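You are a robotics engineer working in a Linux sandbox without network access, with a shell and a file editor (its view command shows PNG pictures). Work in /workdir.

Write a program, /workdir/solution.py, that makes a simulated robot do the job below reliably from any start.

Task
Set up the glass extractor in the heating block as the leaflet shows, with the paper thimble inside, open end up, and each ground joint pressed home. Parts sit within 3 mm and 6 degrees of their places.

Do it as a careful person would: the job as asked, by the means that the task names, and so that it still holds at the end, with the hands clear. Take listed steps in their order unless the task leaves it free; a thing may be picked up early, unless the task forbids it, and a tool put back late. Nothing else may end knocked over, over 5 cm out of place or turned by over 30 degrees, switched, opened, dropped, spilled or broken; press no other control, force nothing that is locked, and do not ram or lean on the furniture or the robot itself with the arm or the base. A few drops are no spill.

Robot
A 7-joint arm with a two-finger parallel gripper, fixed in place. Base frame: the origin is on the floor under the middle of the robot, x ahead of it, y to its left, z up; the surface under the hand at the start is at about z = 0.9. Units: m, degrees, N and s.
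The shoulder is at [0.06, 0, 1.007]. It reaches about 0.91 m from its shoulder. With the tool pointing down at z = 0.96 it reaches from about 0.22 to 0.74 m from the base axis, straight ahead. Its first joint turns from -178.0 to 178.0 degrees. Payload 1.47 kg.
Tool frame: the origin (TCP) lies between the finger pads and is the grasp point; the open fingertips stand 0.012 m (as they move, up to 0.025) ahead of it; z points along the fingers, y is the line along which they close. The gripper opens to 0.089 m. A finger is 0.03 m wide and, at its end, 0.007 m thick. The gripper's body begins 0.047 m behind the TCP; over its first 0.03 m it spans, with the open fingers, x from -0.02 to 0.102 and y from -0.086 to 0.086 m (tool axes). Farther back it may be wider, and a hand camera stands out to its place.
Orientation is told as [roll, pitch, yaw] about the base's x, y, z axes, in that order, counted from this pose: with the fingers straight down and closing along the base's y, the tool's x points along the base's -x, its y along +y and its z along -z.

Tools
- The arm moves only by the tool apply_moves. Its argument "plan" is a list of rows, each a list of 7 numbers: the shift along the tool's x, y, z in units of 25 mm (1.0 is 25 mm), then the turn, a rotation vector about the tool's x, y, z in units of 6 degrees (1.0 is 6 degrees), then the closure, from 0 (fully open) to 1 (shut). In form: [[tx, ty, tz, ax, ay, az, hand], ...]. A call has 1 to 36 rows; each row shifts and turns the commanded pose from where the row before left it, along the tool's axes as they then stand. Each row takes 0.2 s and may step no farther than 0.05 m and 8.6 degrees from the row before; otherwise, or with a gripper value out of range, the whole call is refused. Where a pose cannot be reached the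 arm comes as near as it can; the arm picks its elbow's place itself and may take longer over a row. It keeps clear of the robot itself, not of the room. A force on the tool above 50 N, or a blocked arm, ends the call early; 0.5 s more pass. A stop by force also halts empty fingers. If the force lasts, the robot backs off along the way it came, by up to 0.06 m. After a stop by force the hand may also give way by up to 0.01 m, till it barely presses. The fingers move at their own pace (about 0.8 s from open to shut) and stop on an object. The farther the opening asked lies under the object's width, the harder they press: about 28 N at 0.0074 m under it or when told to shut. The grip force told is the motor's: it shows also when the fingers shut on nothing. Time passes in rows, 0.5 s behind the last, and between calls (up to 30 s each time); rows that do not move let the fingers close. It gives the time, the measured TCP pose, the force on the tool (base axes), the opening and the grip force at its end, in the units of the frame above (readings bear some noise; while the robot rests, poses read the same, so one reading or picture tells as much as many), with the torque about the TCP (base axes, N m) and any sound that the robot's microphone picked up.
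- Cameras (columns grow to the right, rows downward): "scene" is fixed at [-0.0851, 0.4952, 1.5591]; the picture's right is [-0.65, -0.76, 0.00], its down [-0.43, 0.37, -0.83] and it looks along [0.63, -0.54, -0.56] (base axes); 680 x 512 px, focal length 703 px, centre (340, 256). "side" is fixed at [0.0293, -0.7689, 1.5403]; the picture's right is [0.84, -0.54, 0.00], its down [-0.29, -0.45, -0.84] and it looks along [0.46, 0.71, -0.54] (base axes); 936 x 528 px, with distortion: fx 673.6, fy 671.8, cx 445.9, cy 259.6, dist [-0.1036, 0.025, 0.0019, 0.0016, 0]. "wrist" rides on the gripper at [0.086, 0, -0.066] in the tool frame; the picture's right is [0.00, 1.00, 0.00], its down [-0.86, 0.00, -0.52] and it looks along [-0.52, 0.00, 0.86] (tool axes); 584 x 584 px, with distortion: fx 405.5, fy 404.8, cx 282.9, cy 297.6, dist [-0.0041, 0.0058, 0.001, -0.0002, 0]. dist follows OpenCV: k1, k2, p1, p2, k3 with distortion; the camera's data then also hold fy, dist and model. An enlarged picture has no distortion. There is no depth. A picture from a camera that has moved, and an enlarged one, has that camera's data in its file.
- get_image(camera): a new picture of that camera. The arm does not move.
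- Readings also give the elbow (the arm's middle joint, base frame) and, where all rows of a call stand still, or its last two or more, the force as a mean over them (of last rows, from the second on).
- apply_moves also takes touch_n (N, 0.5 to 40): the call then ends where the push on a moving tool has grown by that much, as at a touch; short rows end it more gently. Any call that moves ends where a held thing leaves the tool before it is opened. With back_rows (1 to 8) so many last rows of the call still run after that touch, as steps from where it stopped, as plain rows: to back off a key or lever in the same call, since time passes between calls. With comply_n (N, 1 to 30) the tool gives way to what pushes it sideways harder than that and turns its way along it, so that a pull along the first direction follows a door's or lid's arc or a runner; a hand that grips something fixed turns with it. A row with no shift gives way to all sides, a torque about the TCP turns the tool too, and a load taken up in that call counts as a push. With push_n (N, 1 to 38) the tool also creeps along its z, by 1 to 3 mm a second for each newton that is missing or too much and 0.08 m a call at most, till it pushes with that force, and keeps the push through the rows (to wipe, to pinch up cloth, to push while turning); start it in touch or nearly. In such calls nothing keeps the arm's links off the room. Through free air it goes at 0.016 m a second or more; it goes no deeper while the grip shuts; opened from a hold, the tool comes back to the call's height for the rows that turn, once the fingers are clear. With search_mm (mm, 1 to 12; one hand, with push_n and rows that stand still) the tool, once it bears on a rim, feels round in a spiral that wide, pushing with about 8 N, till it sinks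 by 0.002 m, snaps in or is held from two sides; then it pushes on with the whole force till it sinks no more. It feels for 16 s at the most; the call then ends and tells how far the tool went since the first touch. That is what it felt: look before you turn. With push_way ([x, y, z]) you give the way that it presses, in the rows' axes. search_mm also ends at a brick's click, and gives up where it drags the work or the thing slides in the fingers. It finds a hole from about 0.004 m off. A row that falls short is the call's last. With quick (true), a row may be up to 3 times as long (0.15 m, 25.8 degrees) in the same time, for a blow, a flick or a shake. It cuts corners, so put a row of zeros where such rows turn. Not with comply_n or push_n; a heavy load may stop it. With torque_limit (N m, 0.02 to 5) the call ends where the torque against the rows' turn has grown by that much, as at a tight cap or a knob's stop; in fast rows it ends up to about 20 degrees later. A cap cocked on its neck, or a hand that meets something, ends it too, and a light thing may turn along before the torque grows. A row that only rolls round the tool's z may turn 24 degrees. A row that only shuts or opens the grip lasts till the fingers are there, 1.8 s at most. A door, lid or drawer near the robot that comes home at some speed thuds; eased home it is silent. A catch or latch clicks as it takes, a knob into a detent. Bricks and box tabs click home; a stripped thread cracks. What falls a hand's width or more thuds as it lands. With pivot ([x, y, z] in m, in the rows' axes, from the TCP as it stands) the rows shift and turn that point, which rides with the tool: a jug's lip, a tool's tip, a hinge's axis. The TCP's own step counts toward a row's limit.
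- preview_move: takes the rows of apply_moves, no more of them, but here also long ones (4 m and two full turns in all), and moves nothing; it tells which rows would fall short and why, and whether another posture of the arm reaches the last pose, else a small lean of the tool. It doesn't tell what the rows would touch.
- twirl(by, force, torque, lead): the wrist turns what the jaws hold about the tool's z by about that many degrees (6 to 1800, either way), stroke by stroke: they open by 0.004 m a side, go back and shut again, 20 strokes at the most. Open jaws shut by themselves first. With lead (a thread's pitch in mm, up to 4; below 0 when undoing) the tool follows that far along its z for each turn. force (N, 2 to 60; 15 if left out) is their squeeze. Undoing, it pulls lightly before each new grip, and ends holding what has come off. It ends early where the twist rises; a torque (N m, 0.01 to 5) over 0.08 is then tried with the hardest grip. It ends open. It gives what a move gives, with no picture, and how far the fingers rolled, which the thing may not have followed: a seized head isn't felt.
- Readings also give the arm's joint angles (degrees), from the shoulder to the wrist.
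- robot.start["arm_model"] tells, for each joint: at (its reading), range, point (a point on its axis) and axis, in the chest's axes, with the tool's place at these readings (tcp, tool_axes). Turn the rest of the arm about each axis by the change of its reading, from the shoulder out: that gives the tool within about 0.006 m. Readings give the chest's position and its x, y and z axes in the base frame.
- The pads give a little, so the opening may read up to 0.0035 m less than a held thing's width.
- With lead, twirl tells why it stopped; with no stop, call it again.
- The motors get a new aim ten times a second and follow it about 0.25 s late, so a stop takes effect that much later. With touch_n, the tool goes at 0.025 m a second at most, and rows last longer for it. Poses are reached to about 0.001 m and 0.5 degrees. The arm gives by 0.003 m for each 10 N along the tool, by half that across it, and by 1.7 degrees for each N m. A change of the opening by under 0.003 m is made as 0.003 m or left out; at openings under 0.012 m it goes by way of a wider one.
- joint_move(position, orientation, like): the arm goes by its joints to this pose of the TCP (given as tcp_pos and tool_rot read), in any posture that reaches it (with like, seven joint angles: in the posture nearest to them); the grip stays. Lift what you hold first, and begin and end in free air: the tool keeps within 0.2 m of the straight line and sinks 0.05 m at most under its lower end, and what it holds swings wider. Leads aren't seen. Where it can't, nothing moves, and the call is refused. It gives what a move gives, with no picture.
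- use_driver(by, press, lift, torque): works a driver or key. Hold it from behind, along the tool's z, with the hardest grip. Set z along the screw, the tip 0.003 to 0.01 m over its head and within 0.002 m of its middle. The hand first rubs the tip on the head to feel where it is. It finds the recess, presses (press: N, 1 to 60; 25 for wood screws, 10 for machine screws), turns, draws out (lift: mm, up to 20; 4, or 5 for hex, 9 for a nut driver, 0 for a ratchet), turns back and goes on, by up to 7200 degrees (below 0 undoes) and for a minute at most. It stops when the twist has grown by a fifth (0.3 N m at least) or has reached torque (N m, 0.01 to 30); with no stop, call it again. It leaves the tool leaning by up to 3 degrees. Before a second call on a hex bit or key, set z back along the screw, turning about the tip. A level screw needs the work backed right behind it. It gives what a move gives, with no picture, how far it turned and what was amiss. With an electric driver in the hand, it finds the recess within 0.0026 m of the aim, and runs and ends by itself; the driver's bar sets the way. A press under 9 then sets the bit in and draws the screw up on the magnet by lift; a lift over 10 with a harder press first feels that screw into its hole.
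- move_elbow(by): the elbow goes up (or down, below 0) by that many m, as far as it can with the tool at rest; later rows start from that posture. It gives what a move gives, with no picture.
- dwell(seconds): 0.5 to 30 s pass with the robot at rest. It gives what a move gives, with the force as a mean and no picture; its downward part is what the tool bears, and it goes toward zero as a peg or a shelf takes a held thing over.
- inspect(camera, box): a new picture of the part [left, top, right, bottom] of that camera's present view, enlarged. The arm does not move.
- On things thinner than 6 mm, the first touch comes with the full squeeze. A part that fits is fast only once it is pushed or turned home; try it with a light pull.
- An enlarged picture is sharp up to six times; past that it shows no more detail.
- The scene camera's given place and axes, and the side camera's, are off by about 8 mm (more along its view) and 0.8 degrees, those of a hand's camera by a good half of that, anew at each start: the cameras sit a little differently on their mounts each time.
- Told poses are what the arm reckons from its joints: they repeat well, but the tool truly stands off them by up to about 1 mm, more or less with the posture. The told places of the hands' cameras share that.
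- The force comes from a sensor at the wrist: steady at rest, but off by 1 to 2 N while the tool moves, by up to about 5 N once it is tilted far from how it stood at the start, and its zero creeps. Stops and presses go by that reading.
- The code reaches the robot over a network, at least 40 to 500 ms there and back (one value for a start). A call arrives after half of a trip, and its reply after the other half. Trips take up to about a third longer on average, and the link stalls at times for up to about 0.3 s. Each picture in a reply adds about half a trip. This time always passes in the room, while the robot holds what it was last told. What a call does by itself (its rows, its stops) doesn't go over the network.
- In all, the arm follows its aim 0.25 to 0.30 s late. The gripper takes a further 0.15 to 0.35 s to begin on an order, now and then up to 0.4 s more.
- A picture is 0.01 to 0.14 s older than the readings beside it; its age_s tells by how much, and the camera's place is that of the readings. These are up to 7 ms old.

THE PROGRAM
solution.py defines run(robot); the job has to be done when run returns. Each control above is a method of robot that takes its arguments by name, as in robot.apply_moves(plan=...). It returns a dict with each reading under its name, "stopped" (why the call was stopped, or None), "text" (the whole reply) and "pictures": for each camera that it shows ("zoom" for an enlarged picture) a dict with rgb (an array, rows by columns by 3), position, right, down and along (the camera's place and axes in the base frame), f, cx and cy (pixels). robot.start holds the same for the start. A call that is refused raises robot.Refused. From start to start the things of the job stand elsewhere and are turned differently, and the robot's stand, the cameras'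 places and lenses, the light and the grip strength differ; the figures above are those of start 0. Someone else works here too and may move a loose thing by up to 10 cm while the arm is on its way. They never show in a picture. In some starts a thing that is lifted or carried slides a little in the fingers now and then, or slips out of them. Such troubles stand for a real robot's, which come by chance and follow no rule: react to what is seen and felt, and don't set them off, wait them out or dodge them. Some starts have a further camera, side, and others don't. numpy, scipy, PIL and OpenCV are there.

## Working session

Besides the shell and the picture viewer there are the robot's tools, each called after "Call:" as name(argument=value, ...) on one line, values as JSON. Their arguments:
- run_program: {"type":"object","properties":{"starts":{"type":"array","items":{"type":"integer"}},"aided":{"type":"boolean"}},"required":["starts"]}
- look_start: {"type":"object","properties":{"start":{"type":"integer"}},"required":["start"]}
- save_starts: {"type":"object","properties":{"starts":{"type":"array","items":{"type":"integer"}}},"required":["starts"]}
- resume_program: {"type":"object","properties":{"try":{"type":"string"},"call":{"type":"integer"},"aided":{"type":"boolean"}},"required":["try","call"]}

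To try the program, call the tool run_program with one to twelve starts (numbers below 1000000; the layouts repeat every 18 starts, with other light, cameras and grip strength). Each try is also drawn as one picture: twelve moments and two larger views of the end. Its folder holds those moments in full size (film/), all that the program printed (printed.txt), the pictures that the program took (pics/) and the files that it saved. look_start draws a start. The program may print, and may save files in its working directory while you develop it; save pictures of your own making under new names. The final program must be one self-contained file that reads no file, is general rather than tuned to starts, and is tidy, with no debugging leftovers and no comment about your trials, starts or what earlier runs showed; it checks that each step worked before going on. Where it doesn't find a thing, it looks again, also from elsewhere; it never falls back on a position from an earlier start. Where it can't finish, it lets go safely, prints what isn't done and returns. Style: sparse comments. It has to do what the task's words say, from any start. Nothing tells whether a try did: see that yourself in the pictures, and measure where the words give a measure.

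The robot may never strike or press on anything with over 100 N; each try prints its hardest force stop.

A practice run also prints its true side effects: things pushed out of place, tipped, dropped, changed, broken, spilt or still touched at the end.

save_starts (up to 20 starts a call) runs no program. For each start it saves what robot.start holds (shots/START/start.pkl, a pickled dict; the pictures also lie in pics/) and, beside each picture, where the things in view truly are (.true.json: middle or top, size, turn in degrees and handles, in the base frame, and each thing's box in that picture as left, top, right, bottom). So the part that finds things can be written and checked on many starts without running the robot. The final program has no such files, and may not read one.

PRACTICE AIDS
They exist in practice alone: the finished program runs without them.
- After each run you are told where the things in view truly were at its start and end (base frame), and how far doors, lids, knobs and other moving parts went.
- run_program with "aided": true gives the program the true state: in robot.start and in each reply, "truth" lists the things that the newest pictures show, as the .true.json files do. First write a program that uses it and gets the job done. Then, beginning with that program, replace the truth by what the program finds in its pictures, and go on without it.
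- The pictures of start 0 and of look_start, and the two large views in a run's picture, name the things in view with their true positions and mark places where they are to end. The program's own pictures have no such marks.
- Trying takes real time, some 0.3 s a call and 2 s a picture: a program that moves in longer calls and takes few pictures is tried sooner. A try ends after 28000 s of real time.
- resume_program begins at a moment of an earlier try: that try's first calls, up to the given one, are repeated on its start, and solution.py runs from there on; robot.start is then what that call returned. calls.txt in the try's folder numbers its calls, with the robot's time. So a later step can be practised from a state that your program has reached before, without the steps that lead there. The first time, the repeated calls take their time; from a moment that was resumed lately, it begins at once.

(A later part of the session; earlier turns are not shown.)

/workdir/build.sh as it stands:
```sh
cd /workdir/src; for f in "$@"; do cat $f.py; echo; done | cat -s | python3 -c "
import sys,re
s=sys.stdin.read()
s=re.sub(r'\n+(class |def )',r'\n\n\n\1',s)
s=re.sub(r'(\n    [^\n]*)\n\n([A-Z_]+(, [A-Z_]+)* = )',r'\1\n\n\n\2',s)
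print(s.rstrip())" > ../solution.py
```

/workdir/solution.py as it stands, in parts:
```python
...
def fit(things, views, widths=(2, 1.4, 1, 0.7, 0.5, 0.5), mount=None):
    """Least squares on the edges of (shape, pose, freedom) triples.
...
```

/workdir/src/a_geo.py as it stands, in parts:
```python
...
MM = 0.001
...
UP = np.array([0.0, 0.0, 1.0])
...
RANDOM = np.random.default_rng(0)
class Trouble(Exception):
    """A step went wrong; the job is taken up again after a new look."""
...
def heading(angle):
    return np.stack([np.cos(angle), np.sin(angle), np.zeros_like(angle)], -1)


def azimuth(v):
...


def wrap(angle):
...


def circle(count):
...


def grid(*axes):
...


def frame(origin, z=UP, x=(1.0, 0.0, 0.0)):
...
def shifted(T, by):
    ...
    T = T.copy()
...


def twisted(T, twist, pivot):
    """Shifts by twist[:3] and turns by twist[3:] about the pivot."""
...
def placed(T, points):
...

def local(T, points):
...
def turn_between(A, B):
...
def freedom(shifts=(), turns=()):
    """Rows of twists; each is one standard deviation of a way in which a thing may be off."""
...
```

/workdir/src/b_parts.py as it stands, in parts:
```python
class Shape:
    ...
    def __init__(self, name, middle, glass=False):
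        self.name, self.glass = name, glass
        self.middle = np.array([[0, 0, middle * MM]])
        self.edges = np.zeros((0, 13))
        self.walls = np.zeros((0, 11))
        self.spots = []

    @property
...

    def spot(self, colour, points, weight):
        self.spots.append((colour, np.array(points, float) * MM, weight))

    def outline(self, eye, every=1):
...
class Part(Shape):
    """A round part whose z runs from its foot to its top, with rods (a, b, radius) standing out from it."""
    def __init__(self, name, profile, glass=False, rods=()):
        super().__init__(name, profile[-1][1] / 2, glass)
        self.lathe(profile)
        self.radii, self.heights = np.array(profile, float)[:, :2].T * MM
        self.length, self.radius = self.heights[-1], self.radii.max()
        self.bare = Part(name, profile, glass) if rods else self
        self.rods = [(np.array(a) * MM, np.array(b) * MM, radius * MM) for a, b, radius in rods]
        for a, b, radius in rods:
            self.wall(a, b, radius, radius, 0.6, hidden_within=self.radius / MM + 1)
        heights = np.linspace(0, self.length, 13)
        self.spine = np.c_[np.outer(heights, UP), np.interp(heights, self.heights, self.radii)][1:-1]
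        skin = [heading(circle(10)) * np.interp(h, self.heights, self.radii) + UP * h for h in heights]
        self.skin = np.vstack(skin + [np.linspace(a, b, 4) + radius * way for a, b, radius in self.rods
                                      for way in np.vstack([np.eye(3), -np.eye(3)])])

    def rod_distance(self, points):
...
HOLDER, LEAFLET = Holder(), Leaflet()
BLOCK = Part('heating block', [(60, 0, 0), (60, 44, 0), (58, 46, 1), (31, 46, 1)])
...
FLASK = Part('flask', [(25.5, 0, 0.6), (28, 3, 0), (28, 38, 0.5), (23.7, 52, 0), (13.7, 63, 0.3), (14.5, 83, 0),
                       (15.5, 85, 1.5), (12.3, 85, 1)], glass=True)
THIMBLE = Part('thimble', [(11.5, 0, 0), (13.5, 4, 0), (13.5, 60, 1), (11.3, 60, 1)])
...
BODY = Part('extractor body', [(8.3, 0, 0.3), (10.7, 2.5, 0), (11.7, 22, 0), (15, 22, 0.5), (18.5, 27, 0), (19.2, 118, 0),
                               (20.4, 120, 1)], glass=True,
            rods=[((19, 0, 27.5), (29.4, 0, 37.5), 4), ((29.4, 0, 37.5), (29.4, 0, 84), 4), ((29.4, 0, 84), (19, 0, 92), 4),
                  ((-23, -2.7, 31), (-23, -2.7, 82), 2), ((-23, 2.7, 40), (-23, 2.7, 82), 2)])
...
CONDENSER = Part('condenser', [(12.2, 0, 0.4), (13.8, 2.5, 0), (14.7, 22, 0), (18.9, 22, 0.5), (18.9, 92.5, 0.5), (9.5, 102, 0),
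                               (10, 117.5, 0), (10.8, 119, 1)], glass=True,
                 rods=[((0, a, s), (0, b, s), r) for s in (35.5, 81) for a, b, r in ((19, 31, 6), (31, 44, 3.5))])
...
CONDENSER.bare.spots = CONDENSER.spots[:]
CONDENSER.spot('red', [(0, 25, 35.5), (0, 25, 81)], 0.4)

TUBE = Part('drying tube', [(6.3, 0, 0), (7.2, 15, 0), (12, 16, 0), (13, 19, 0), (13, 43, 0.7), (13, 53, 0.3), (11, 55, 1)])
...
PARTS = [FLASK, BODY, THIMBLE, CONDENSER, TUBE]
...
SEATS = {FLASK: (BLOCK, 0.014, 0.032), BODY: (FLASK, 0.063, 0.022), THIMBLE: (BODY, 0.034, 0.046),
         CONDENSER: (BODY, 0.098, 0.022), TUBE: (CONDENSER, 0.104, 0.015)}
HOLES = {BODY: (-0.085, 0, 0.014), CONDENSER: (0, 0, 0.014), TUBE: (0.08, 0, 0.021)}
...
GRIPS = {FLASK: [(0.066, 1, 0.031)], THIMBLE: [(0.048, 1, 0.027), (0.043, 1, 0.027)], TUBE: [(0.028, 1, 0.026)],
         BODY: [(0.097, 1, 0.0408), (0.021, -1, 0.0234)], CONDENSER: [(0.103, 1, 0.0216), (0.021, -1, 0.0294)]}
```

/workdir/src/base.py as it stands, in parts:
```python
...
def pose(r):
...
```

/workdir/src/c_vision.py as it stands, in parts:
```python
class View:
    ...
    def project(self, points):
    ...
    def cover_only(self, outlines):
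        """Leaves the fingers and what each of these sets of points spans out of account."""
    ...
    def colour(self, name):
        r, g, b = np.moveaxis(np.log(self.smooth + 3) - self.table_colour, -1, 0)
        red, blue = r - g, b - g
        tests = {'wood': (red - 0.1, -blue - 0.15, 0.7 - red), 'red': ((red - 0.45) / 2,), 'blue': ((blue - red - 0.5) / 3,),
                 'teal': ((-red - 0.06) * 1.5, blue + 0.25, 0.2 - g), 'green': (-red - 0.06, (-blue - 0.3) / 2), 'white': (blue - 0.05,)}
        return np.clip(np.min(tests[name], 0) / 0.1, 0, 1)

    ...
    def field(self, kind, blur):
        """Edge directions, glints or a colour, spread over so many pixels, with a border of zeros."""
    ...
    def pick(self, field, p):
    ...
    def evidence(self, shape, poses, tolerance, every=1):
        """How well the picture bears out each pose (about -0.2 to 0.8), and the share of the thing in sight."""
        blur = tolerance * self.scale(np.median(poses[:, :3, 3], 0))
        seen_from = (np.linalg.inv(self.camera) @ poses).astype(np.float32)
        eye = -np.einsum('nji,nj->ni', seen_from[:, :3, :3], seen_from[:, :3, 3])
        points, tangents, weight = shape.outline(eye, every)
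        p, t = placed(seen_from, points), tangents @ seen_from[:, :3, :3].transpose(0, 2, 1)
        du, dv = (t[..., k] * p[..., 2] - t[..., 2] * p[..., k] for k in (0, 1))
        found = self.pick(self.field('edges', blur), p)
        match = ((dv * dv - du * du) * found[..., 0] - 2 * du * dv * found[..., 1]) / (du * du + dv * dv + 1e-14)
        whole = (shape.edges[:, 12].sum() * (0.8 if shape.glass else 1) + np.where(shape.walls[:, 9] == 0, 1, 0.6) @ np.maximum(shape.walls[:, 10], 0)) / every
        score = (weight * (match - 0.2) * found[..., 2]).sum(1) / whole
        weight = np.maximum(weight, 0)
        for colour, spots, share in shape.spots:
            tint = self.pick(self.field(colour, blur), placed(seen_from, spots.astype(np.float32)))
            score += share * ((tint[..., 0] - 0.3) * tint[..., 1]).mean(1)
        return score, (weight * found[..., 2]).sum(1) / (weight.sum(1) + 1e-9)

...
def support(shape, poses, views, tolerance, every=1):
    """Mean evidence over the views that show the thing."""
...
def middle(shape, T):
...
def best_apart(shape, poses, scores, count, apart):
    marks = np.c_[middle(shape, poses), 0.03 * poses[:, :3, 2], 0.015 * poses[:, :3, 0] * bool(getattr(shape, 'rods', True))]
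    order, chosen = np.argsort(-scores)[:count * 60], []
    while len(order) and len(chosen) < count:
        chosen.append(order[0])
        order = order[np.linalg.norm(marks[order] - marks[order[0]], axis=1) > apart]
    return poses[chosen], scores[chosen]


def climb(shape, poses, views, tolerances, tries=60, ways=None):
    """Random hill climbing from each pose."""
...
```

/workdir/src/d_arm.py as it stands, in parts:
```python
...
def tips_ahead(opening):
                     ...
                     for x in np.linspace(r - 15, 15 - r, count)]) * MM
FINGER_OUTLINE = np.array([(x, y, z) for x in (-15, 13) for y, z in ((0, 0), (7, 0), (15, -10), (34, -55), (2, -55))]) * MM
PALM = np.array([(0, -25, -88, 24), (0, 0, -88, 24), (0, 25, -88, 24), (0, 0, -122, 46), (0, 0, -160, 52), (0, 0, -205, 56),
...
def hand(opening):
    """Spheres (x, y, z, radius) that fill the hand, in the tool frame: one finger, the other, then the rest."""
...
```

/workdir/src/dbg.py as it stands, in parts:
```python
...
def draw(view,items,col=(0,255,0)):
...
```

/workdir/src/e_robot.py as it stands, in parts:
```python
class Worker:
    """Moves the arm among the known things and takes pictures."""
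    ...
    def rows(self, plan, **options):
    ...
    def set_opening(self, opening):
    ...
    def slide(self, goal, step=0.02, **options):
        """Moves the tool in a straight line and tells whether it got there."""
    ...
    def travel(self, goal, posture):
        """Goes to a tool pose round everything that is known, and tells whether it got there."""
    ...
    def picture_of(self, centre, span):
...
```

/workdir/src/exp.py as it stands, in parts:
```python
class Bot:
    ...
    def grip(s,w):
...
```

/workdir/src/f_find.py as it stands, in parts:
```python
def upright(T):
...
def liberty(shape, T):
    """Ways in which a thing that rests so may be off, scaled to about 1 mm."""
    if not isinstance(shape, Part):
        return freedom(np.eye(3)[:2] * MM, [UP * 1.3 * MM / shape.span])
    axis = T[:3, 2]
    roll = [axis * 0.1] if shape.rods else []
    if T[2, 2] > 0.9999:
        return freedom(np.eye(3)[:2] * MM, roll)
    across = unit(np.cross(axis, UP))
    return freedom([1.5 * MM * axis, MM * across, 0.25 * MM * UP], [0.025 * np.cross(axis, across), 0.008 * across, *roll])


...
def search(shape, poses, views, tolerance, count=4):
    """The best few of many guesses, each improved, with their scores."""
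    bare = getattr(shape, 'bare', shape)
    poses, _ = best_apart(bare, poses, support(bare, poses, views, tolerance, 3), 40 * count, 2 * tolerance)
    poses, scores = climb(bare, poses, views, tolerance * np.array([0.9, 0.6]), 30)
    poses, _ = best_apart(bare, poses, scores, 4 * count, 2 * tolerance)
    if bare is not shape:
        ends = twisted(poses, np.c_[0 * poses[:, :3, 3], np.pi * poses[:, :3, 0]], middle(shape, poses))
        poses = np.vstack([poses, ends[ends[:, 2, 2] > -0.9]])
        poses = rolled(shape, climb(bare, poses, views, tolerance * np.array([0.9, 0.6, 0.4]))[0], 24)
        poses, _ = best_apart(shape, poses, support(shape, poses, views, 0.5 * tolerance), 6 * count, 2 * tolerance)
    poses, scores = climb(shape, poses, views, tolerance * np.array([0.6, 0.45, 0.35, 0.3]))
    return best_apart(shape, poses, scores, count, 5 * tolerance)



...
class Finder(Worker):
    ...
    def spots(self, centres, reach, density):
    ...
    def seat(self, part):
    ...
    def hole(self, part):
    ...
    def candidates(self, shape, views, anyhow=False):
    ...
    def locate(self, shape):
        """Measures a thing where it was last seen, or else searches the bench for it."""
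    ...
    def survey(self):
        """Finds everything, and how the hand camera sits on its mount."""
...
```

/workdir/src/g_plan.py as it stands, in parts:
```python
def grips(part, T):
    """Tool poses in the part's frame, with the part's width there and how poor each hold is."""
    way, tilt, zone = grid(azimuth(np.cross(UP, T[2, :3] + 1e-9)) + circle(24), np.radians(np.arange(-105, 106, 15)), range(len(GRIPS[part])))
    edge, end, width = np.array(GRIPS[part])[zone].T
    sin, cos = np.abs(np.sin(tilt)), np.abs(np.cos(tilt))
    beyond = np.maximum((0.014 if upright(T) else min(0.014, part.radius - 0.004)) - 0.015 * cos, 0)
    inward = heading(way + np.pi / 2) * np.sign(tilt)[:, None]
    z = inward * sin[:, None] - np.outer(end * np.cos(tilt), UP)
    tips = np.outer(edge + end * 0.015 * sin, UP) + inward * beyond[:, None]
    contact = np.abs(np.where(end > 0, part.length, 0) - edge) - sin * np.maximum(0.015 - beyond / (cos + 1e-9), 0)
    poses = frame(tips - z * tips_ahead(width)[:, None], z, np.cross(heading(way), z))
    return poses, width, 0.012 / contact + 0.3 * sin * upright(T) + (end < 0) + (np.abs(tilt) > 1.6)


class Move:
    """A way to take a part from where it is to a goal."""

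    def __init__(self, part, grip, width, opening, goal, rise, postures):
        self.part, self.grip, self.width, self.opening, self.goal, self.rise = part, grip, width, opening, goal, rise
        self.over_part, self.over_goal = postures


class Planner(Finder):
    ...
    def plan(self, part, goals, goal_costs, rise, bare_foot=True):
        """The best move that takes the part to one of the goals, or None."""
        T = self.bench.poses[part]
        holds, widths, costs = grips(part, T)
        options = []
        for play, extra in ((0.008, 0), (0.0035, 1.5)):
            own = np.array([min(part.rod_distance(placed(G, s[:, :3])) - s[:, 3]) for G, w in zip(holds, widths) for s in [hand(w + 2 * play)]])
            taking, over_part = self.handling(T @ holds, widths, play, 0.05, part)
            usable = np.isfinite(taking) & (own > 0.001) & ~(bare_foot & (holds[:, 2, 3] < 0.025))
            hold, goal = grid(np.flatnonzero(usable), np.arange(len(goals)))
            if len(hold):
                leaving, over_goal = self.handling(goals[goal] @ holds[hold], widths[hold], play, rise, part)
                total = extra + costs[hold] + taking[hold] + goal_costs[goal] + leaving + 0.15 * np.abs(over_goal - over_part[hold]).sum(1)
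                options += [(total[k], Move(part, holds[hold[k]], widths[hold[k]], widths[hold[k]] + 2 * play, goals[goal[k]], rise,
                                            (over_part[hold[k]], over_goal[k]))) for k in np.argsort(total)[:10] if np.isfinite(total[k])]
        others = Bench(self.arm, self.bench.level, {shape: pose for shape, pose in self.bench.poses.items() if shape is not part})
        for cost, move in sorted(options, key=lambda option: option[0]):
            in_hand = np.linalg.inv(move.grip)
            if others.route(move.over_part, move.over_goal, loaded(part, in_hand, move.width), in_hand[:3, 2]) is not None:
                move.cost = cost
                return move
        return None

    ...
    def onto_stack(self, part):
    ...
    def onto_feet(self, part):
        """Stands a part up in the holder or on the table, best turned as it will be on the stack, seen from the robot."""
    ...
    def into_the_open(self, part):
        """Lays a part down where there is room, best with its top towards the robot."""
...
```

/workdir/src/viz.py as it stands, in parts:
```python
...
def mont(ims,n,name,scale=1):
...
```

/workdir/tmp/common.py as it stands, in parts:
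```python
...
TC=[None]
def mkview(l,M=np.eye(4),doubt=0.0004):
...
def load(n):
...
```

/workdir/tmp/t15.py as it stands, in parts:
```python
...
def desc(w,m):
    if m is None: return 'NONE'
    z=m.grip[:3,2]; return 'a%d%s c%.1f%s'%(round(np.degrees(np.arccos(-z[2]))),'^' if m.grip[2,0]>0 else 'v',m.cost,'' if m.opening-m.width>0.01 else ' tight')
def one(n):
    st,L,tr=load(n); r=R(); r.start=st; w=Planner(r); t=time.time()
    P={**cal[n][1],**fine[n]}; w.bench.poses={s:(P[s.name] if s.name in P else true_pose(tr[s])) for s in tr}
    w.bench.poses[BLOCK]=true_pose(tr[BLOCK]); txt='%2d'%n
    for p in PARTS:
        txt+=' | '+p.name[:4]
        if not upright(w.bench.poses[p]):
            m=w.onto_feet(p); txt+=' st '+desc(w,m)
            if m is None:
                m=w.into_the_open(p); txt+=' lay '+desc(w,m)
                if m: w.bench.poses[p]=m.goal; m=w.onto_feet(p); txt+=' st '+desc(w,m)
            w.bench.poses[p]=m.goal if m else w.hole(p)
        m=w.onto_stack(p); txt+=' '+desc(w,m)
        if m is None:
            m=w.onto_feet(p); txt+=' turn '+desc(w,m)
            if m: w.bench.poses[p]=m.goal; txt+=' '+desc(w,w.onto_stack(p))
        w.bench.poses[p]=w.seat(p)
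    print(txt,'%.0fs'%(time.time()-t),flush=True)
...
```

View /workdir/tmp/a.png

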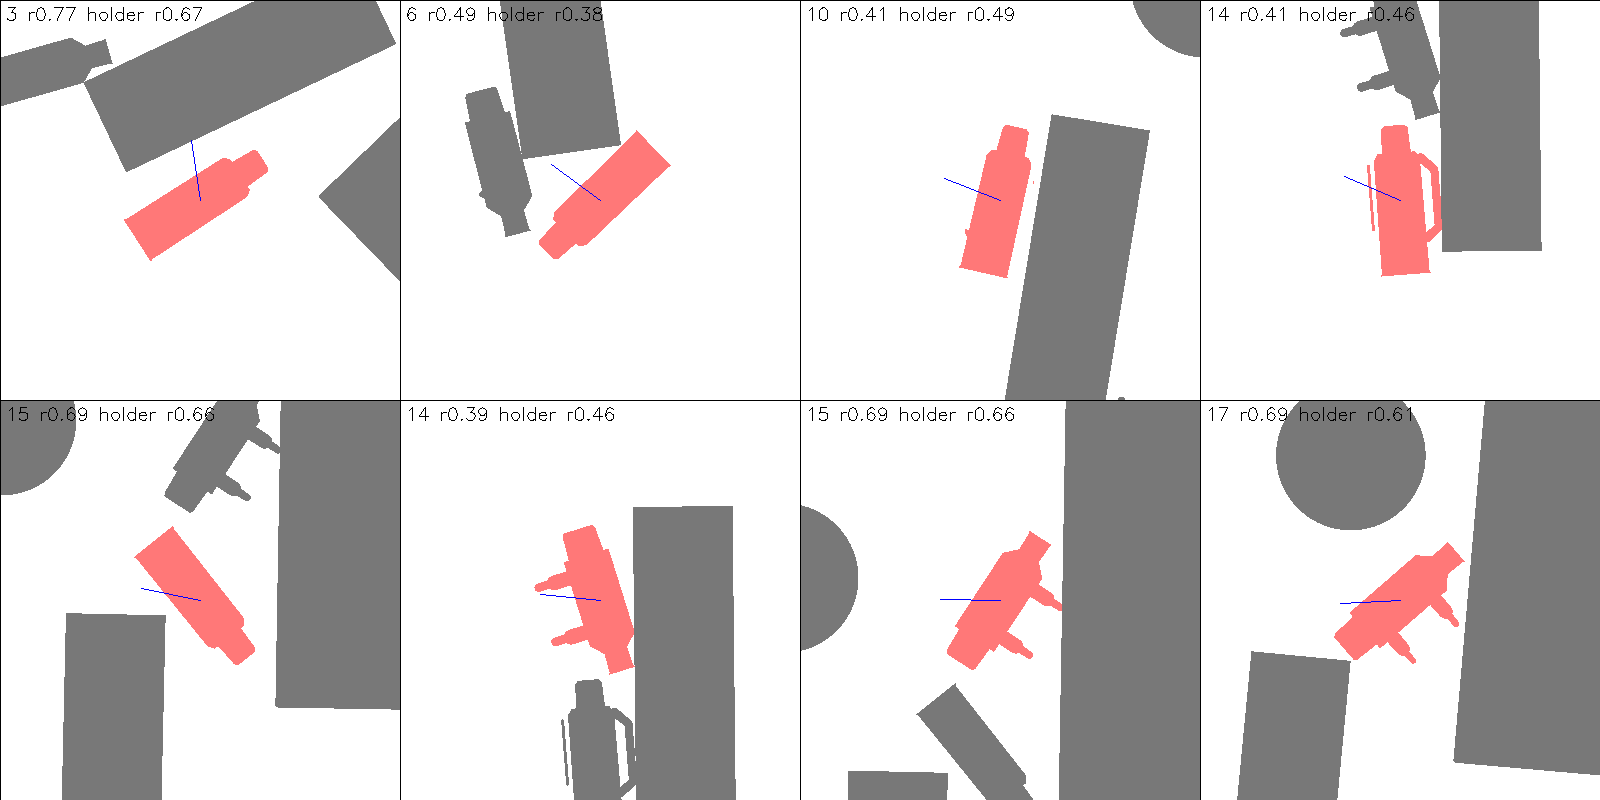

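```bash
cd /workdir; python3 - <<'EOF'
def sub(f,a,b):
    s=open(f).read(); assert a in s,(f,a); open(f,'w').write(s.replace(a,b))
s=open('src/g_plan.py').read()
a=s.index('def grips'); b=s.index('class Move')
s='''def grips(part, T):
    """Tool poses in the part's frame, with the part's width there and how poor each hold is."""
    ways = circle(24) if upright(T) else np.radians(np.add(*grid([0, 180], [-30, -22, -15, -8, 0, 8, 15, 22, 30])))
    way, tilt, depth, zone = grid(azimuth(np.cross(UP, T[2, :3] + 1e-9)) + ways, np.radians(np.arange(-120, 121, 15)),
                                  [0.015] if upright(T) else [0.014, 0.01, 0.006], range(len(GRIPS[part])))
    edge, end, width = np.array(GRIPS[part])[zone].T
    sin, cos = np.abs(np.sin(tilt)), np.abs(np.cos(tilt))
    beyond = depth - 0.015 * cos
    inward = heading(way + np.pi / 2) * np.where(tilt < 0, -1, 1)[:, None]
    z = inward * sin[:, None] - np.outer(end * np.cos(tilt), UP)
    tips = np.outer(edge + end * 0.015 * sin, UP) + inward * beyond[:, None]
    poses = frame(tips - z * tips_ahead(width)[:, None], z, np.cross(heading(way), z))
    axis = placed(np.linalg.inv(poses), np.outer(np.arange(0, part.length, MM), UP))
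    contact = ((np.abs(axis[..., 0]) < 0.014) & (np.abs(tips_ahead(width)[:, None] - 0.018 - axis[..., 2]) < 0.017)).sum(1)
    costs = 12 / np.clip(contact, 1, 20) + 0.3 * sin * upright(T) + 100 * (0.015 - depth) + 0.5 * zone + 2 * (np.abs(tilt) > 1.6)
    return poses[contact > 4], width[contact > 4], costs[contact > 4]


'''+s[b:]
s=s.replace('''            own = np.array([min(part.rod_distance(placed(G, s[:, :3])) - s[:, 3]) for G, w in zip(holds, widths) for s in [hand(w + 2 * play)]])
''','''            spheres = np.array([hand(width) for width in widths])
            own = (part.rod_distance(placed(holds, spheres[..., :3])) - spheres[..., 3]).min(1)
''')
s=s.replace("((0.008, 0), (0.0035, 1.5))","((0.008, 0), (0.003, 1.5))")
s=s.replace("hold, goal = grid(np.flatnonzero(usable), np.arange(len(goals)))","hold, goal = grid(np.argsort(np.where(usable, costs + taking, np.inf))[:min(usable.sum(), 300)], np.arange(len(goals)))")
open('src/g_plan.py','w').write(s)
sub('src/b_parts.py','''         BODY: [(0.097, 1, 0.0408), (0.021, -1, 0.0234)], CONDENSER: [(0.103, 1, 0.0216), (0.021, -1, 0.0294)]}''',
'''         BODY: [(0.097, 1, 0.0408), (0.105, 1, 0.0408), (0.021, -1, 0.0234), (0.014, -1, 0.0228)],
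         CONDENSER: [(0.103, 1, 0.0216), (0.0433, 1, 0.0378), (0.021, -1, 0.0294), (0.014, -1, 0.0288)]}''')
sub('tmp/t15.py',"return 'a%d%s c%.1f%s'%(round(np.degrees(np.arccos(-z[2]))),'^' if m.grip[2,0]>0 else 'v',","return 'a%d%s w%d c%.1f%s'%(round(np.degrees(np.arccos(-z[2]))),'^' if m.grip[2,0]>0 else 'v',m.width*1000,")
sub('tmp/t15.py',"for p in PARTS:\n","for p in PARTS:\n        if not p.rods: w.bench.poses[p]=w.seat(p); continue\n")
EOF
python3 tmp/t15.py 0 3 6 9 10 14 15 17
```

```text
 0 | extr st a90^ w40 c4.0 a0v w40 c1.5 | cond st a90^ w21 c3.0 a0v w37 c1.8 6s
 3 | extr st NONE lay a135^ w23 c11.9 tight st a75v w40 c2.6 a15v w40 c1.6 | cond st a60v w37 c3.4 a15^ w21 c2.0 7s
 9 | extr st a75^ w40 c2.4 a0v w40 c1.2 | cond st a75^ w37 c4.4 a15^ w37 c1.9 6s
 6 | extr st NONE lay a60v w23 c7.9 st a75v w40 c2.7 a0v w40 c1.5 | cond st a90^ w21 c3.2 a0v w21 c1.8 9s
10 | extr st a75^ w40 c6.4 tight a0v w40 c1.3 | cond st a75^ w37 c4.0 a15v w37 c2.1 4s
15 | extr st a75^ w40 c5.5 tight a0v w40 c1.3 | cond st a75^ w37 c5.3 a0v w21 c2.3 4s
14 | extr st a60^ w40 c4.9 a0v w40 c1.3 | cond st NONE lay a105^ w29 c7.3 st a90^ w21 c3.5 a0v w21 c1.8 10s
17 | extr st a75v w40 c3.5 a15^ w40 c1.8 | cond st NONE lay a90v w37 c8.3 st NONE a15^ w37 c2.4 6s
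```

```bash
cd /workdir; python3 - <<'EOF'
def sub(f,a,b):
    s=open(f).read(); assert a in s,(f,a); open(f,'w').write(s.replace(a,b))
sub('src/g_plan.py','''    return poses[contact > 4], width[contact > 4], costs[contact > 4]
''','''    keep = (contact > 4) & ~((np.abs(axis[..., 0]) < 0.04) & (axis[..., 2] < -0.035)).any(1) & ((T @ poses)[:, 2, 2] < 0.05)
    return poses[keep], width[keep], costs[keep]
''')
sub('src/g_plan.py','''        options = []
        for play, extra in ((0.008, 0), (0.003, 1.5)):
            spheres = np.array([hand(width) for width in widths])
            own = (part.rod_distance(placed(holds, spheres[..., :3])) - spheres[..., 3]).min(1)
''','''        spheres = np.array([hand(width) for width in widths])
        sweep = np.vstack([np.outer([0, 0.02, 0.04], pose[2, :3]) for pose in (T, goals[0])])
        own = (part.rod_distance(placed(holds, spheres[..., :3]) + sweep[:, None, None]) - spheres[..., 3]).min((0, 2))
        options = []
        for play, extra in ((0.008, 0), (0.003, 1.5)):
''')
EOF
cat > src/h_job.py <<'EOF'
class Job(Planner):
    def __init__(self, robot):
        super().__init__(robot)
        self.done, self.origin = [], None

    def lift(self, by, **options):
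        return self.slide(shifted(self.tool, UP * by), **options)

    def centred(self, T):
        """A part's pose in the tool frame once the jaws have shut on it."""
        in_hand = np.linalg.inv(self.tool) @ T
        in_hand = frame(in_hand[:3, 3], in_hand[:3, 2] * [1, 0, 1], in_hand[:3, 0])
        in_hand[1, 3] = 0
        return in_hand

    def take(self, move):
        part, T = move.part, self.bench.poses[move.part]
        self.set_opening(move.opening)
        if not self.travel(shifted(T @ move.grip, UP * 0.05), move.over_part):
            raise Trouble(f'there is no way to the {part.name}')
        view = self.picture_of(middle(part, T), part.span + 0.015)
        score = climb(part, T[None], [view], np.array([2, 1.4, 1]) * MM)[1][0]
        self.note('hover', part, T, score)
        if score < 0.1:
            raise Trouble(f'the {part.name} is no longer in its place')
        self.slide(shifted(T @ move.grip, UP * 0.04))
        if not self.slide(T @ move.grip, touch_n=8):
            self.lift(0.05)
            raise Trouble(f'the fingers met something at the {part.name}')
        width = self.set_opening(move.width - 0.004 if part is THIMBLE else 0)
        if not -0.0045 < width - move.width < 0.003 or self.reading['grip_force'] < 4:
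            self.set_opening(move.opening)
            self.lift(0.05)
            raise Trouble(f'the fingers missed the {part.name}')
        self.held, self.in_hand, self.held_width, self.origin = part, self.centred(T), width, T
        del self.bench.poses[part]
        self.lift(0.05, step=0.012)

    def gauge_held(self):
        """Measures how the part lies in the fingers now, and tells how far its foot has moved there."""
        part, T, tool = self.held, self.tool @ self.in_hand, self.tool
        view = self.picture_of(middle(part, T), part.span + 0.01)
        lever = np.cross(tool[:3, 1], middle(part, T) - tool[:3, 3])
        ways = np.array([[*T[:3, 2] * MM, 0, 0, 0], [*np.cross(tool[:3, 1], T[:3, 2]) * 0.5 * MM, 0, 0, 0], [*lever * 0.015, *tool[:3, 1] * 0.015]])
        guesses = twisted(T, RANDOM.normal(size=(3000, 3)) * RANDOM.uniform(0, 12, (3000, 1)) @ ways, middle(part, T))
        bare = part.bare
        guesses = best_apart(bare, guesses, support(bare, guesses, [view], 1.5 * MM), 8, 2 * MM)[0]
        guesses, scores = climb(bare, guesses, [view], np.array([1, 0.7, 0.5]) * MM, ways=ways)
        (same,), (kept,), _ = fit([(bare, T, ways)], [view], (1, 0.7, 0.5, 0.5))
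        (other,), (slid,), _ = fit([(bare, guesses[scores.argmax()], ways)], [view], (0.7, 0.5, 0.5))
        found = other if slid > kept + 0.08 else same
        self.note('held', part, found, kept, slid, local(T, same[:3, 3]) * 1000, local(T, other[:3, 3]) * 1000, np.degrees(turn_between(T, found)))
        self.in_hand = np.linalg.inv(tool) @ found
        return np.linalg.norm(found[:3, 3] - T[:3, 3])

    def lower(self, goal, depth):
        """Lets the held part down into its place, feeling round for the opening if it lands on the rim."""
        offsets = np.vstack([np.zeros(3), 0.002 * heading(circle(5)), 0.0042 * heading(circle(9))])
        for offset in offsets if depth else offsets[:1]:
            tool = shifted(goal, offset) @ np.linalg.inv(self.in_hand)
            self.slide(shifted(tool, UP * (depth + 0.006)))
            self.slide(shifted(tool, -UP * 0.004 * (self.held is not THIMBLE or not depth)), step=0.004, touch_n=4)
            proud = self.tool[2, 3] - tool[2, 3]
            self.note('lower', self.held, self.tool @ self.in_hand, proud * 1000, offset * 1000)
            if proud < max(0.4 * depth, 0.005):
                return
            self.lift(0.006)
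        raise Trouble(f'the {self.held.name} does not go in')

    def push(self, force, rows=4):
        return self.rows(np.zeros((rows, 6)), push_n=force, push_way=(-self.tool[2, :3]).tolist())['text']

    def press_home(self):
        top = self.tool[2, 3]
        for force in (22, 30, 37):
            snapped = 'snap' in self.push(force)
            if snapped or self.tool[2, 3] < top - 0.02:
                break
        self.push(2)
        return snapped

    def release(self, opening, rise):
        part, self.held = self.held, None
        self.bench.poses[part] = self.tool @ self.in_hand
        self.set_opening(opening)
        self.lift(rise)

    def carry(self, move, depth, press=False):
        """Takes a part to the move's goal, and tells whether it snapped home there."""
        self.take(move)
        if not self.travel(shifted(move.goal @ move.grip, UP * move.rise), move.over_goal):
            raise Trouble(f'there is no way to carry the {move.part.name}')
        self.gauge_held()
        self.lower(move.goal, depth)
        snapped = press and self.press_home()
        self.release(move.opening, move.rise)
        self.bench.poses[move.part] = move.goal
        return snapped

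    def seated(self, part):
        T, seat = self.bench.poses[part], self.seat(part)
        return upright(T) and np.linalg.norm(T[:3, 3] - seat[:3, 3]) < 0.004

    def install(self, part):
        for _ in range(6):
            T = self.locate(part)
            if self.seated(part):
                return
            move = upright(T) and self.onto_stack(part)
            if move:
                self.note('move', part, move.goal, move)
                self.carry(move, SEATS[part][2] if part is not THIMBLE else 0.02, part in HOLES)
                self.bench.poses[part] = self.seat(part)
                continue
            move = self.onto_feet(part)
            if move:
                self.note('move', part, move.goal, move)
                self.carry(move, 0.022 if part in HOLES else 0)
                continue
            move = self.into_the_open(part)
            if not move:
                raise Trouble(f'the {part.name} cannot be gripped where it is')
            self.note('move', part, move.goal, move)
            self.carry(move, 0)
        raise Trouble(f'the {part.name} does not get to its place')

    def work(self):
        self.survey()
        for part in PARTS:
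            self.install(part)


def run(robot):
    Job(robot).work()
EOF
cat > src/x_dev.py <<'EOF'
import pickle, traceback
NAMES={'heating block':BLOCK,'extraction flask':FLASK,'paper thimble':THIMBLE,'extractor body':BODY,'coil condenser':CONDENSER,'drying tube':TUBE,'glassware holder':HOLDER,'leaflet':LEAFLET}
LOG=open('log.txt','w')
def log(*a):
    print(*[np.round(x,1) if isinstance(x,np.ndarray) else '%.2f'%x if isinstance(x,float) else x for x in a],file=LOG,flush=True)
class Spy:
    def __init__(s,r): s.r=r; s.start=r.start; s.Refused=r.Refused; s.truth={}; s.pics=[]; s.notes=[]; s.n=0
    def __getattr__(s,n):
        def f(**k):
            s.n+=1
            try: out=getattr(s.r,n)(**k)
            except s.Refused as e: log('   REFUSED',n,str(e)[:150]); raise
            for t in out.get('truth',[]) or []: s.truth[t['name']]=t
            ex=[l[:130] for l in out['text'].split('\n') if l.split(':')[0] not in ('time_s','tcp_pos','tool_rot','ft_force','torque','grip_width','grip_force','joint angles','elbow','chest position','chest axes','mean force') and not l.startswith('joints allow')]
            if n=='apply_moves':
                opts={a:b for a,b in k.items() if a in('touch_n','push_n')}
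                still=not np.any(np.array(k['plan'])[:,:6])
                if ex or opts or (still and out['grip_force']>2): log('   #%d'%s.n,*['%s=%s'%o for o in opts.items()],'z',out['tcp_pos'][2].__format__('.4f'),'F',out['ft_force'],'M',out['torque'],'w','%.4f'%out['grip_width'],out['grip_force'],*['TOUCH' if 'as much as' in e else e for e in ex])
            if n=='joint_move':
                d=np.abs(np.array(out['joint angles'])-k['like']).max()
                if d>25 or out['stopped'] or 'heard' in out['text']: log('   #%d jm like off'%s.n,round(d),np.round(k['like']),out['joint angles'],out['stopped'],*ex)
            if n=='inspect':
                p=dict(out['pictures']['zoom']); p['rgb']=cv2.imencode('.jpg',p['rgb'],[1,95])[1]
                s.pics.append(('',s.w.reading,p,dict(s.truth)))
            return out
        return f
def note(w,tag,shape,T,*more):
    spy=w.robot; t=next((spy.truth[k] for k,v in NAMES.items() if v is shape and k in spy.truth),None); txt=''
    if t and tag not in('move','lower'):
        c=placed(T,np.array([{BODY:[0.004,0,0.06],CONDENSER:[0,0.0125,0.0595],LEAFLET:[0,0,0.133]}.get(shape,shape.middle[0])]))[0]
        txt='e%s'%np.round((c-t['centre'])*1000,1)
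        if shape in(BODY,CONDENSER,BLOCK,HOLDER): txt+=' dyaw %.1f'%np.degrees(wrap(azimuth(T[:3,0])-np.radians(t['yaw'])))
        txt+=' tilt %.1f/%.0f'%(np.degrees(np.arccos(np.clip(T[2,2],-1,1))),t['tilt'])
    if tag=='move':
        m=more[0]; more=['a%d%s s%d w%.0f c%.1f%s'%(round(np.degrees(np.arccos(-m.grip[2,2]))),'^' if m.grip[2,0]>0 else 'v',m.grip[2,3]*1000,m.width*1000,m.cost,'' if m.opening-m.width>0.01 else ' tight'),'to',str(T[:3,3].round(3))]
    spy.notes.append((tag,shape.name,T,len(spy.pics),w.mount_error,w.table_colour,{s.name:p for s,p in w.bench.poses.items()},w.in_hand))
    log('%d t%.0f p%d'%(len(spy.notes)-1,w.reading['time_s'],len(spy.pics)),tag,shape.name.split()[-1],txt,*more)
Worker.note=note
def run(robot):
    spy=Spy(robot); w=Job(spy); spy.w=w
    try: w.work()
    except Exception as e: log(traceback.format_exc()[-600:]); print('EXC',repr(e))
    finally: pickle.dump((robot.start,spy.pics,spy.notes),open('log.pkl','wb'))
EOF
cat > dev.sh <<'EOF'
cd /workdir; bash build.sh a_geo b_parts c_vision d_arm e_robot f_find g_plan h_job x_dev
EOF
bash dev.sh; python3 -c "import solution"
```

```text
(no output)
```

Call:
run_program(starts=[1], aided=true)

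```text
start 1: the program ran to its end; ended at 18 s after 21 calls; force stops 0; side effects: none; picture: runs/017_start1/film.png
truly, at the start (base frame, m): heating block middle [0.476, -0.062, 0.923], turned 96.0 degrees; extraction flask middle [0.554, 0.327, 0.942], turned -40.0 degrees; paper thimble middle [0.54, 0.185, 0.93], turned 21.0 degrees; extractor body middle [0.628, 0.094, 0.918], turned -32.0 degrees; coil condenser middle [0.522, 0.051, 0.915], turned -48.0 degrees; drying tube middle [0.617, -0.258, 0.948], turned -85.0 degrees
truly, at the end (base frame, m): heating block middle [0.476, -0.062, 0.923], turned 96.0 degrees; extraction flask middle [0.554, 0.327, 0.942], turned -40.0 degrees; paper thimble middle [0.54, 0.185, 0.93], turned 21.0 degrees; extractor body middle [0.628, 0.094, 0.918], turned -32.0 degrees; coil condenser middle [0.522, 0.051, 0.915], turned -48.0 degrees; drying tube middle [0.617, -0.258, 0.948], turned -85.0 degrees; leaflet middle [0.831, 0.079, 1.033], turned -90.0 degrees
EXC KeyError(<<run_path>.Part object at 0x7f27df1fb9d0>)
```

```bash
cd /workdir; cat runs/017_start1/log.txt
```

```text
0 t16 p16 survey block e[0.8 2.9 0. ] dyaw 115.5 tilt 0.0/0 0.72
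1 t16 p16 survey holder e[-1.9  2.1  0. ] dyaw -0.2 tilt 0.0/0 0.81
2 t16 p16 survey leaflet e[-4.7  1.3  0. ] tilt 0.0/0 1.11
3 t16 p16 survey tube e[-1.1  0.9 -0.5] tilt 0.0/0 0.57
4 t16 p16 survey condenser e[-297.7  144.     9.6] dyaw -137.4 tilt 87.1/90 0.17
^^^^^^^^
  File "solution.py", line 914, in candidates
    return search(shape, self.guesses(shape, spots, anyhow), views, tolerance * MM)
                         ~~~~~~~~~~~~^^^^^^^^^^^^^^^^^^^^^^
  File "solution.py", line 902, in guesses
    places = [self.hole(shape)] * (shape in HOLES) + ([self.seat(shape)] if SEATS[shape][0] in self.bench.poses else [])
              ~~~~~~~~~^^^^^^^
  File "solution.py", line 885, in hole
    return self.bench.poses[HOLDER] @ frame(HOLES[part])
                                            ~~~~~^^^^^^
KeyError: <<run_path>.Part object at 0x7f27df1fb9d0>
```

```bash
cd /workdir; python3 - <<'EOF'
def sub(f,a,b):
    s=open(f).read(); assert a in s,(f,a); open(f,'w').write(s.replace(a,b))
sub('src/f_find.py',"places = [self.hole(shape)] * (shape in HOLES) + (","places = ([self.hole(shape)] if shape in HOLES else []) + (")
EOF
cat >> tmp/common.py <<'EOF'
class R: pass
SH={s.name:s for s in NAMES.values()}
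def loadrun(d):
    import glob
    d=sorted(glob.glob('/workdir/runs/'+d+'*'))[-1] if not d.startswith('/') and not os.path.exists('/workdir/runs/'+d) else os.path.join('/workdir/runs',d)
    st,L,N=pickle.load(open(d+'/log.pkl','rb'))
    for l in L: l[2]['rgb']=cv2.imdecode(l[2]['rgb'],1)
    TC[0]=N[-1][5]
    r=R(); r.start=st; w=Job(r); w.table_colour=TC[0]; w.note=lambda *a:None
    return w,L,N
def at(w,N,i):
    tag,name,T,np_,M,tc,P,ih=N[i]; w.bench.poses={SH[k]:v for k,v in P.items()}; w.mount_error=M; w.in_hand=ih
    if BLOCK in w.bench.poses: w.bench.level=w.bench.poses[BLOCK][2,3]
    return SH[name],T,np_,M
EOF
cat > tmp/t17.py <<'EOF'
exec(open('tmp/common.py').read())
w,L,N=loadrun('017'); s,T,n,M=at(w,N,4); vs=[mkview(l,M) for l in L[:16]]
tr={NAMES[k]:t for k,t in L[-1][3].items() if k in NAMES}; c=np.array(tr[CONDENSER]['centre']); ims=[]
for v in vs:
    v.cover_only([placed(P,o.skin) for o,P in w.bench.poses.items()])
    if (np.abs(v.project(c)-v.size/2)<v.size/2+20).all(): ims+=[draw(v,[]),np.dstack([v.colour('red'),v.colour('teal'),v.colour('teal')])*255]
mont(ims,4,'tmp/a.png',0.6)
EOF
python3 tmp/t17.py
```

```text
(no output)
```

View /workdir/tmp/a.png

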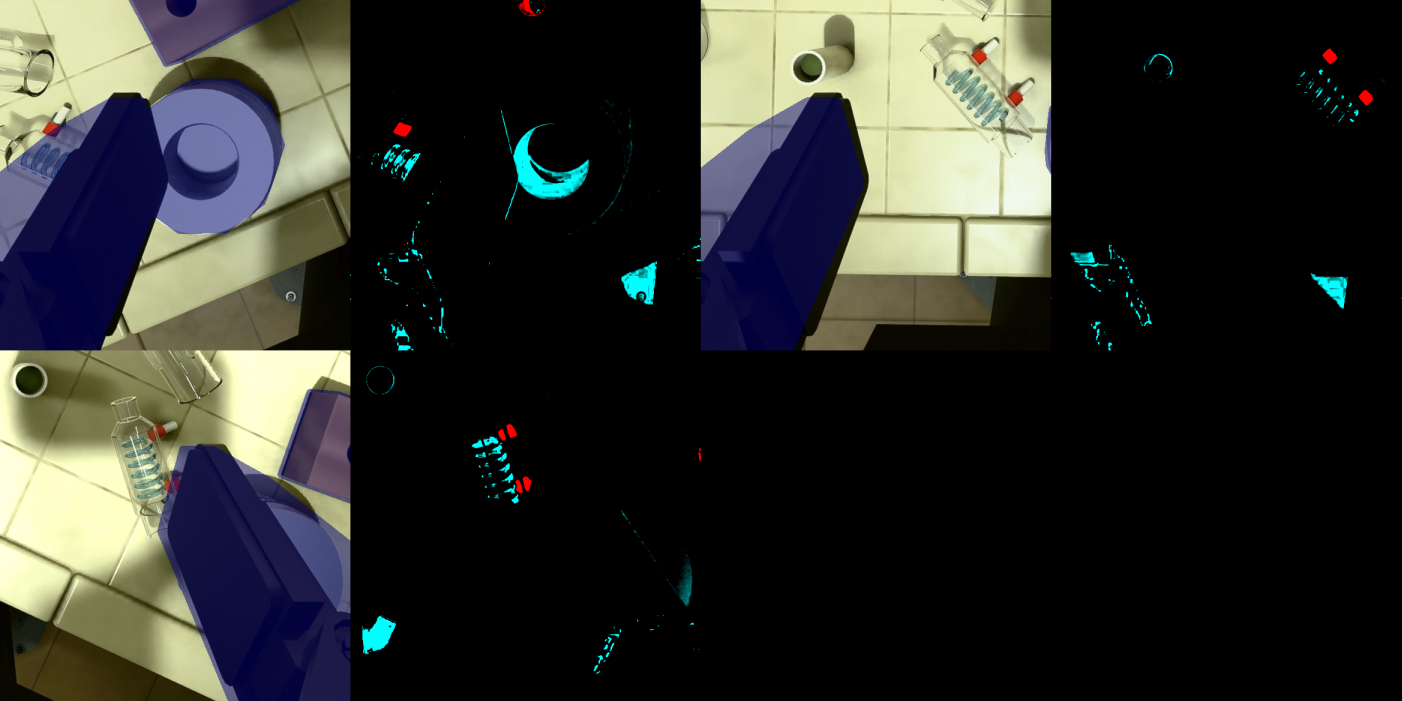

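```bash
cd /workdir; python3 - <<'EOF'
def sub(f,a,b):
    s=open(f).read(); assert a in s,(f,a); open(f,'w').write(s.replace(a,b))
sub('src/d_arm.py',"for x in (-15, 13) for y, z in ((0, 0), (7, 0), (15, -10), (34, -55), (2, -55))","for x in (-15, 16) for y, z in ((-0.3, 0.5), (7, 0.5), (13, -12), (25, -55), (0, -55))")
sub('src/b_parts.py','''    def spot(self, colour, points, weight):
        self.spots.append((colour, np.array(points, float) * MM, weight))
''','''    def spot(self, colour, points, weight, either=1):
        """Of each group of so many points, one has to show the colour."""
        self.spots.append((colour, np.array(points, float) * MM, weight, either))
''')
sub('src/b_parts.py','''CONDENSER.spot('red',''','''CONDENSER.bare.spot('red', [25 * out + s * UP for s in (35.5, 81) for out in heading(circle(10))], 0.3, either=10)
CONDENSER.spot('red',''')
sub('src/c_vision.py','''        for colour, spots, share in shape.spots:
            tint = self.pick(self.field(colour, blur), placed(seen_from, spots.astype(np.float32)))
''','''        for colour, spots, share, either in shape.spots:
            tint = self.pick(self.field(colour, blur), placed(seen_from, spots.astype(np.float32))).reshape(len(poses), -1, either, 2).max(2)
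''')
sub('src/c_vision.py',"blue + 0.25, 0.2 - g)","blue + 0.25, 0.7 - g)")
EOF
cat > tmp/t17.py <<'EOF'
exec(open('tmp/common.py').read())
w,L,N=loadrun('017'); s,T,n,M=at(w,N,4); vs=[mkview(l,M) for l in L[:16]]
tr={NAMES[k]:t for k,t in L[-1][3].items() if k in NAMES}
for s in (CONDENSER,FLASK,THIMBLE,BODY):
    t=time.time(); P,S=w.candidates(s,vs); print(s.name,S,np.linalg.norm(middle(s,P)-tr[s]['centre'],axis=1)*1000,time.time()-t); w.bench.poses[s]=P[0]
EOF
python3 tmp/t17.py; bash dev.sh
```

```text
condenser [0.82 0.7  0.41 0.41] [12.64 12.62 13.08 12.61] 5.699817895889282
flask [0.47 0.08 0.07 0.06] [   0.99  289.67 1025.79  858.42] 2.523104667663574
thimble [0.62 0.14 0.12 0.11] [  1.29 650.64 104.29 120.79] 3.0625503063201904
extractor body [0.57 0.54 0.49 0.48] [3.79 4.07 4.33 3.87] 8.336419105529785
```

```bash
cd /workdir; python3 - <<'EOF'
def sub(f,a,b):
    s=open(f).read(); assert a in s,(f,a); open(f,'w').write(s.replace(a,b))
sub('src/f_find.py',"        return search(shape, self.guesses(shape, spots, anyhow), views, tolerance * MM)\n","""        poses, scores = search(shape.bare, self.guesses(shape, spots, anyhow), views, tolerance * MM, 6)
        return best_apart(shape.bare, poses, scores, 4, 0.065 if shape.rods else 0.02)
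""")
sub('src/f_find.py',"    bare = getattr(shape, 'bare', shape)\n","    bare = shape.bare\n")
sub('src/f_find.py',"""    if not isinstance(shape, Part):
        return freedom(np.eye(3)[:2] * MM, [UP""","""    if not isinstance(shape, Part):
        return freedom(np.eye(3)[:2] * MM, [UP""")
sub('src/b_parts.py',"        self.spots = []\n","        self.spots, self.rods, self.bare = [], [], self\n")
sub('src/b_parts.py',"        self.bare = Part(name, profile, glass) if rods else self\n","        if rods:\n            self.bare = Part(name, profile, glass)\n")
sub('src/c_vision.py',"bool(getattr(shape, 'rods', True))","bool(shape.rods or not isinstance(shape, Part))")
EOF
python3 tmp/t17.py; bash dev.sh
```

```text
condenser [0.74 0.14 0.12] [ 12.23 373.56 312.14] 5.653465270996094
flask [0.47 0.08 0.07 0.06] [   0.83  286.95 1025.98  267.41] 2.7040138244628906
thimble [0.62 0.14 0.11 0.1 ] [  1.62 653.12 120.42 139.3 ] 3.218487501144409
extractor body [0.64 0.45 0.33] [  3.58 231.15  30.53] 7.958798170089722
```

Call:
run_program(starts=[1], aided=true)

```text
start 1: the program ran to its end; ended at 368 s after 225 calls; force stops 0; side effects: sox cooler is still touched; picture: runs/018_start1/film.png
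truly, at the start (base frame, m): heating block middle [0.476, -0.062, 0.923], turned 96.0 degrees; extraction flask middle [0.554, 0.327, 0.942], turned -40.0 degrees; paper thimble middle [0.54, 0.185, 0.93], turned 21.0 degrees; extractor body middle [0.628, 0.094, 0.918], turned -32.0 degrees; coil condenser middle [0.522, 0.051, 0.915], turned -48.0 degrees; drying tube middle [0.617, -0.258, 0.948], turned -85.0 degrees
truly, at the end (base frame, m): heating block middle [0.476, -0.062, 0.923], turned 96.0 degrees; extraction flask middle [0.476, -0.063, 0.956], turned -85.0 degrees; paper thimble middle [0.475, -0.062, 1.041], turned 3.0 degrees; extractor body middle [0.475, -0.059, 1.037], turned 97.0 degrees; coil condenser middle [0.6, -0.171, 1.0], turned 102.0 degrees; drying tube middle [0.617, -0.258, 0.948], turned -85.0 degrees; glassware holder middle [0.609, -0.178, 0.918], turned -85.0 degrees; leaflet middle [0.831, 0.079, 1.033], turned -90.0 degrees; spring clamp middle [0.864, -0.511, 1.173], turned 90.0 degrees
truly, parts that move: jet pump knob turns from 0 (shut) to 180 (open) degrees: 0 at the start, 0 to 0 on the way, 0 at the end
EXC Trouble('the condenser does not go in')
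```

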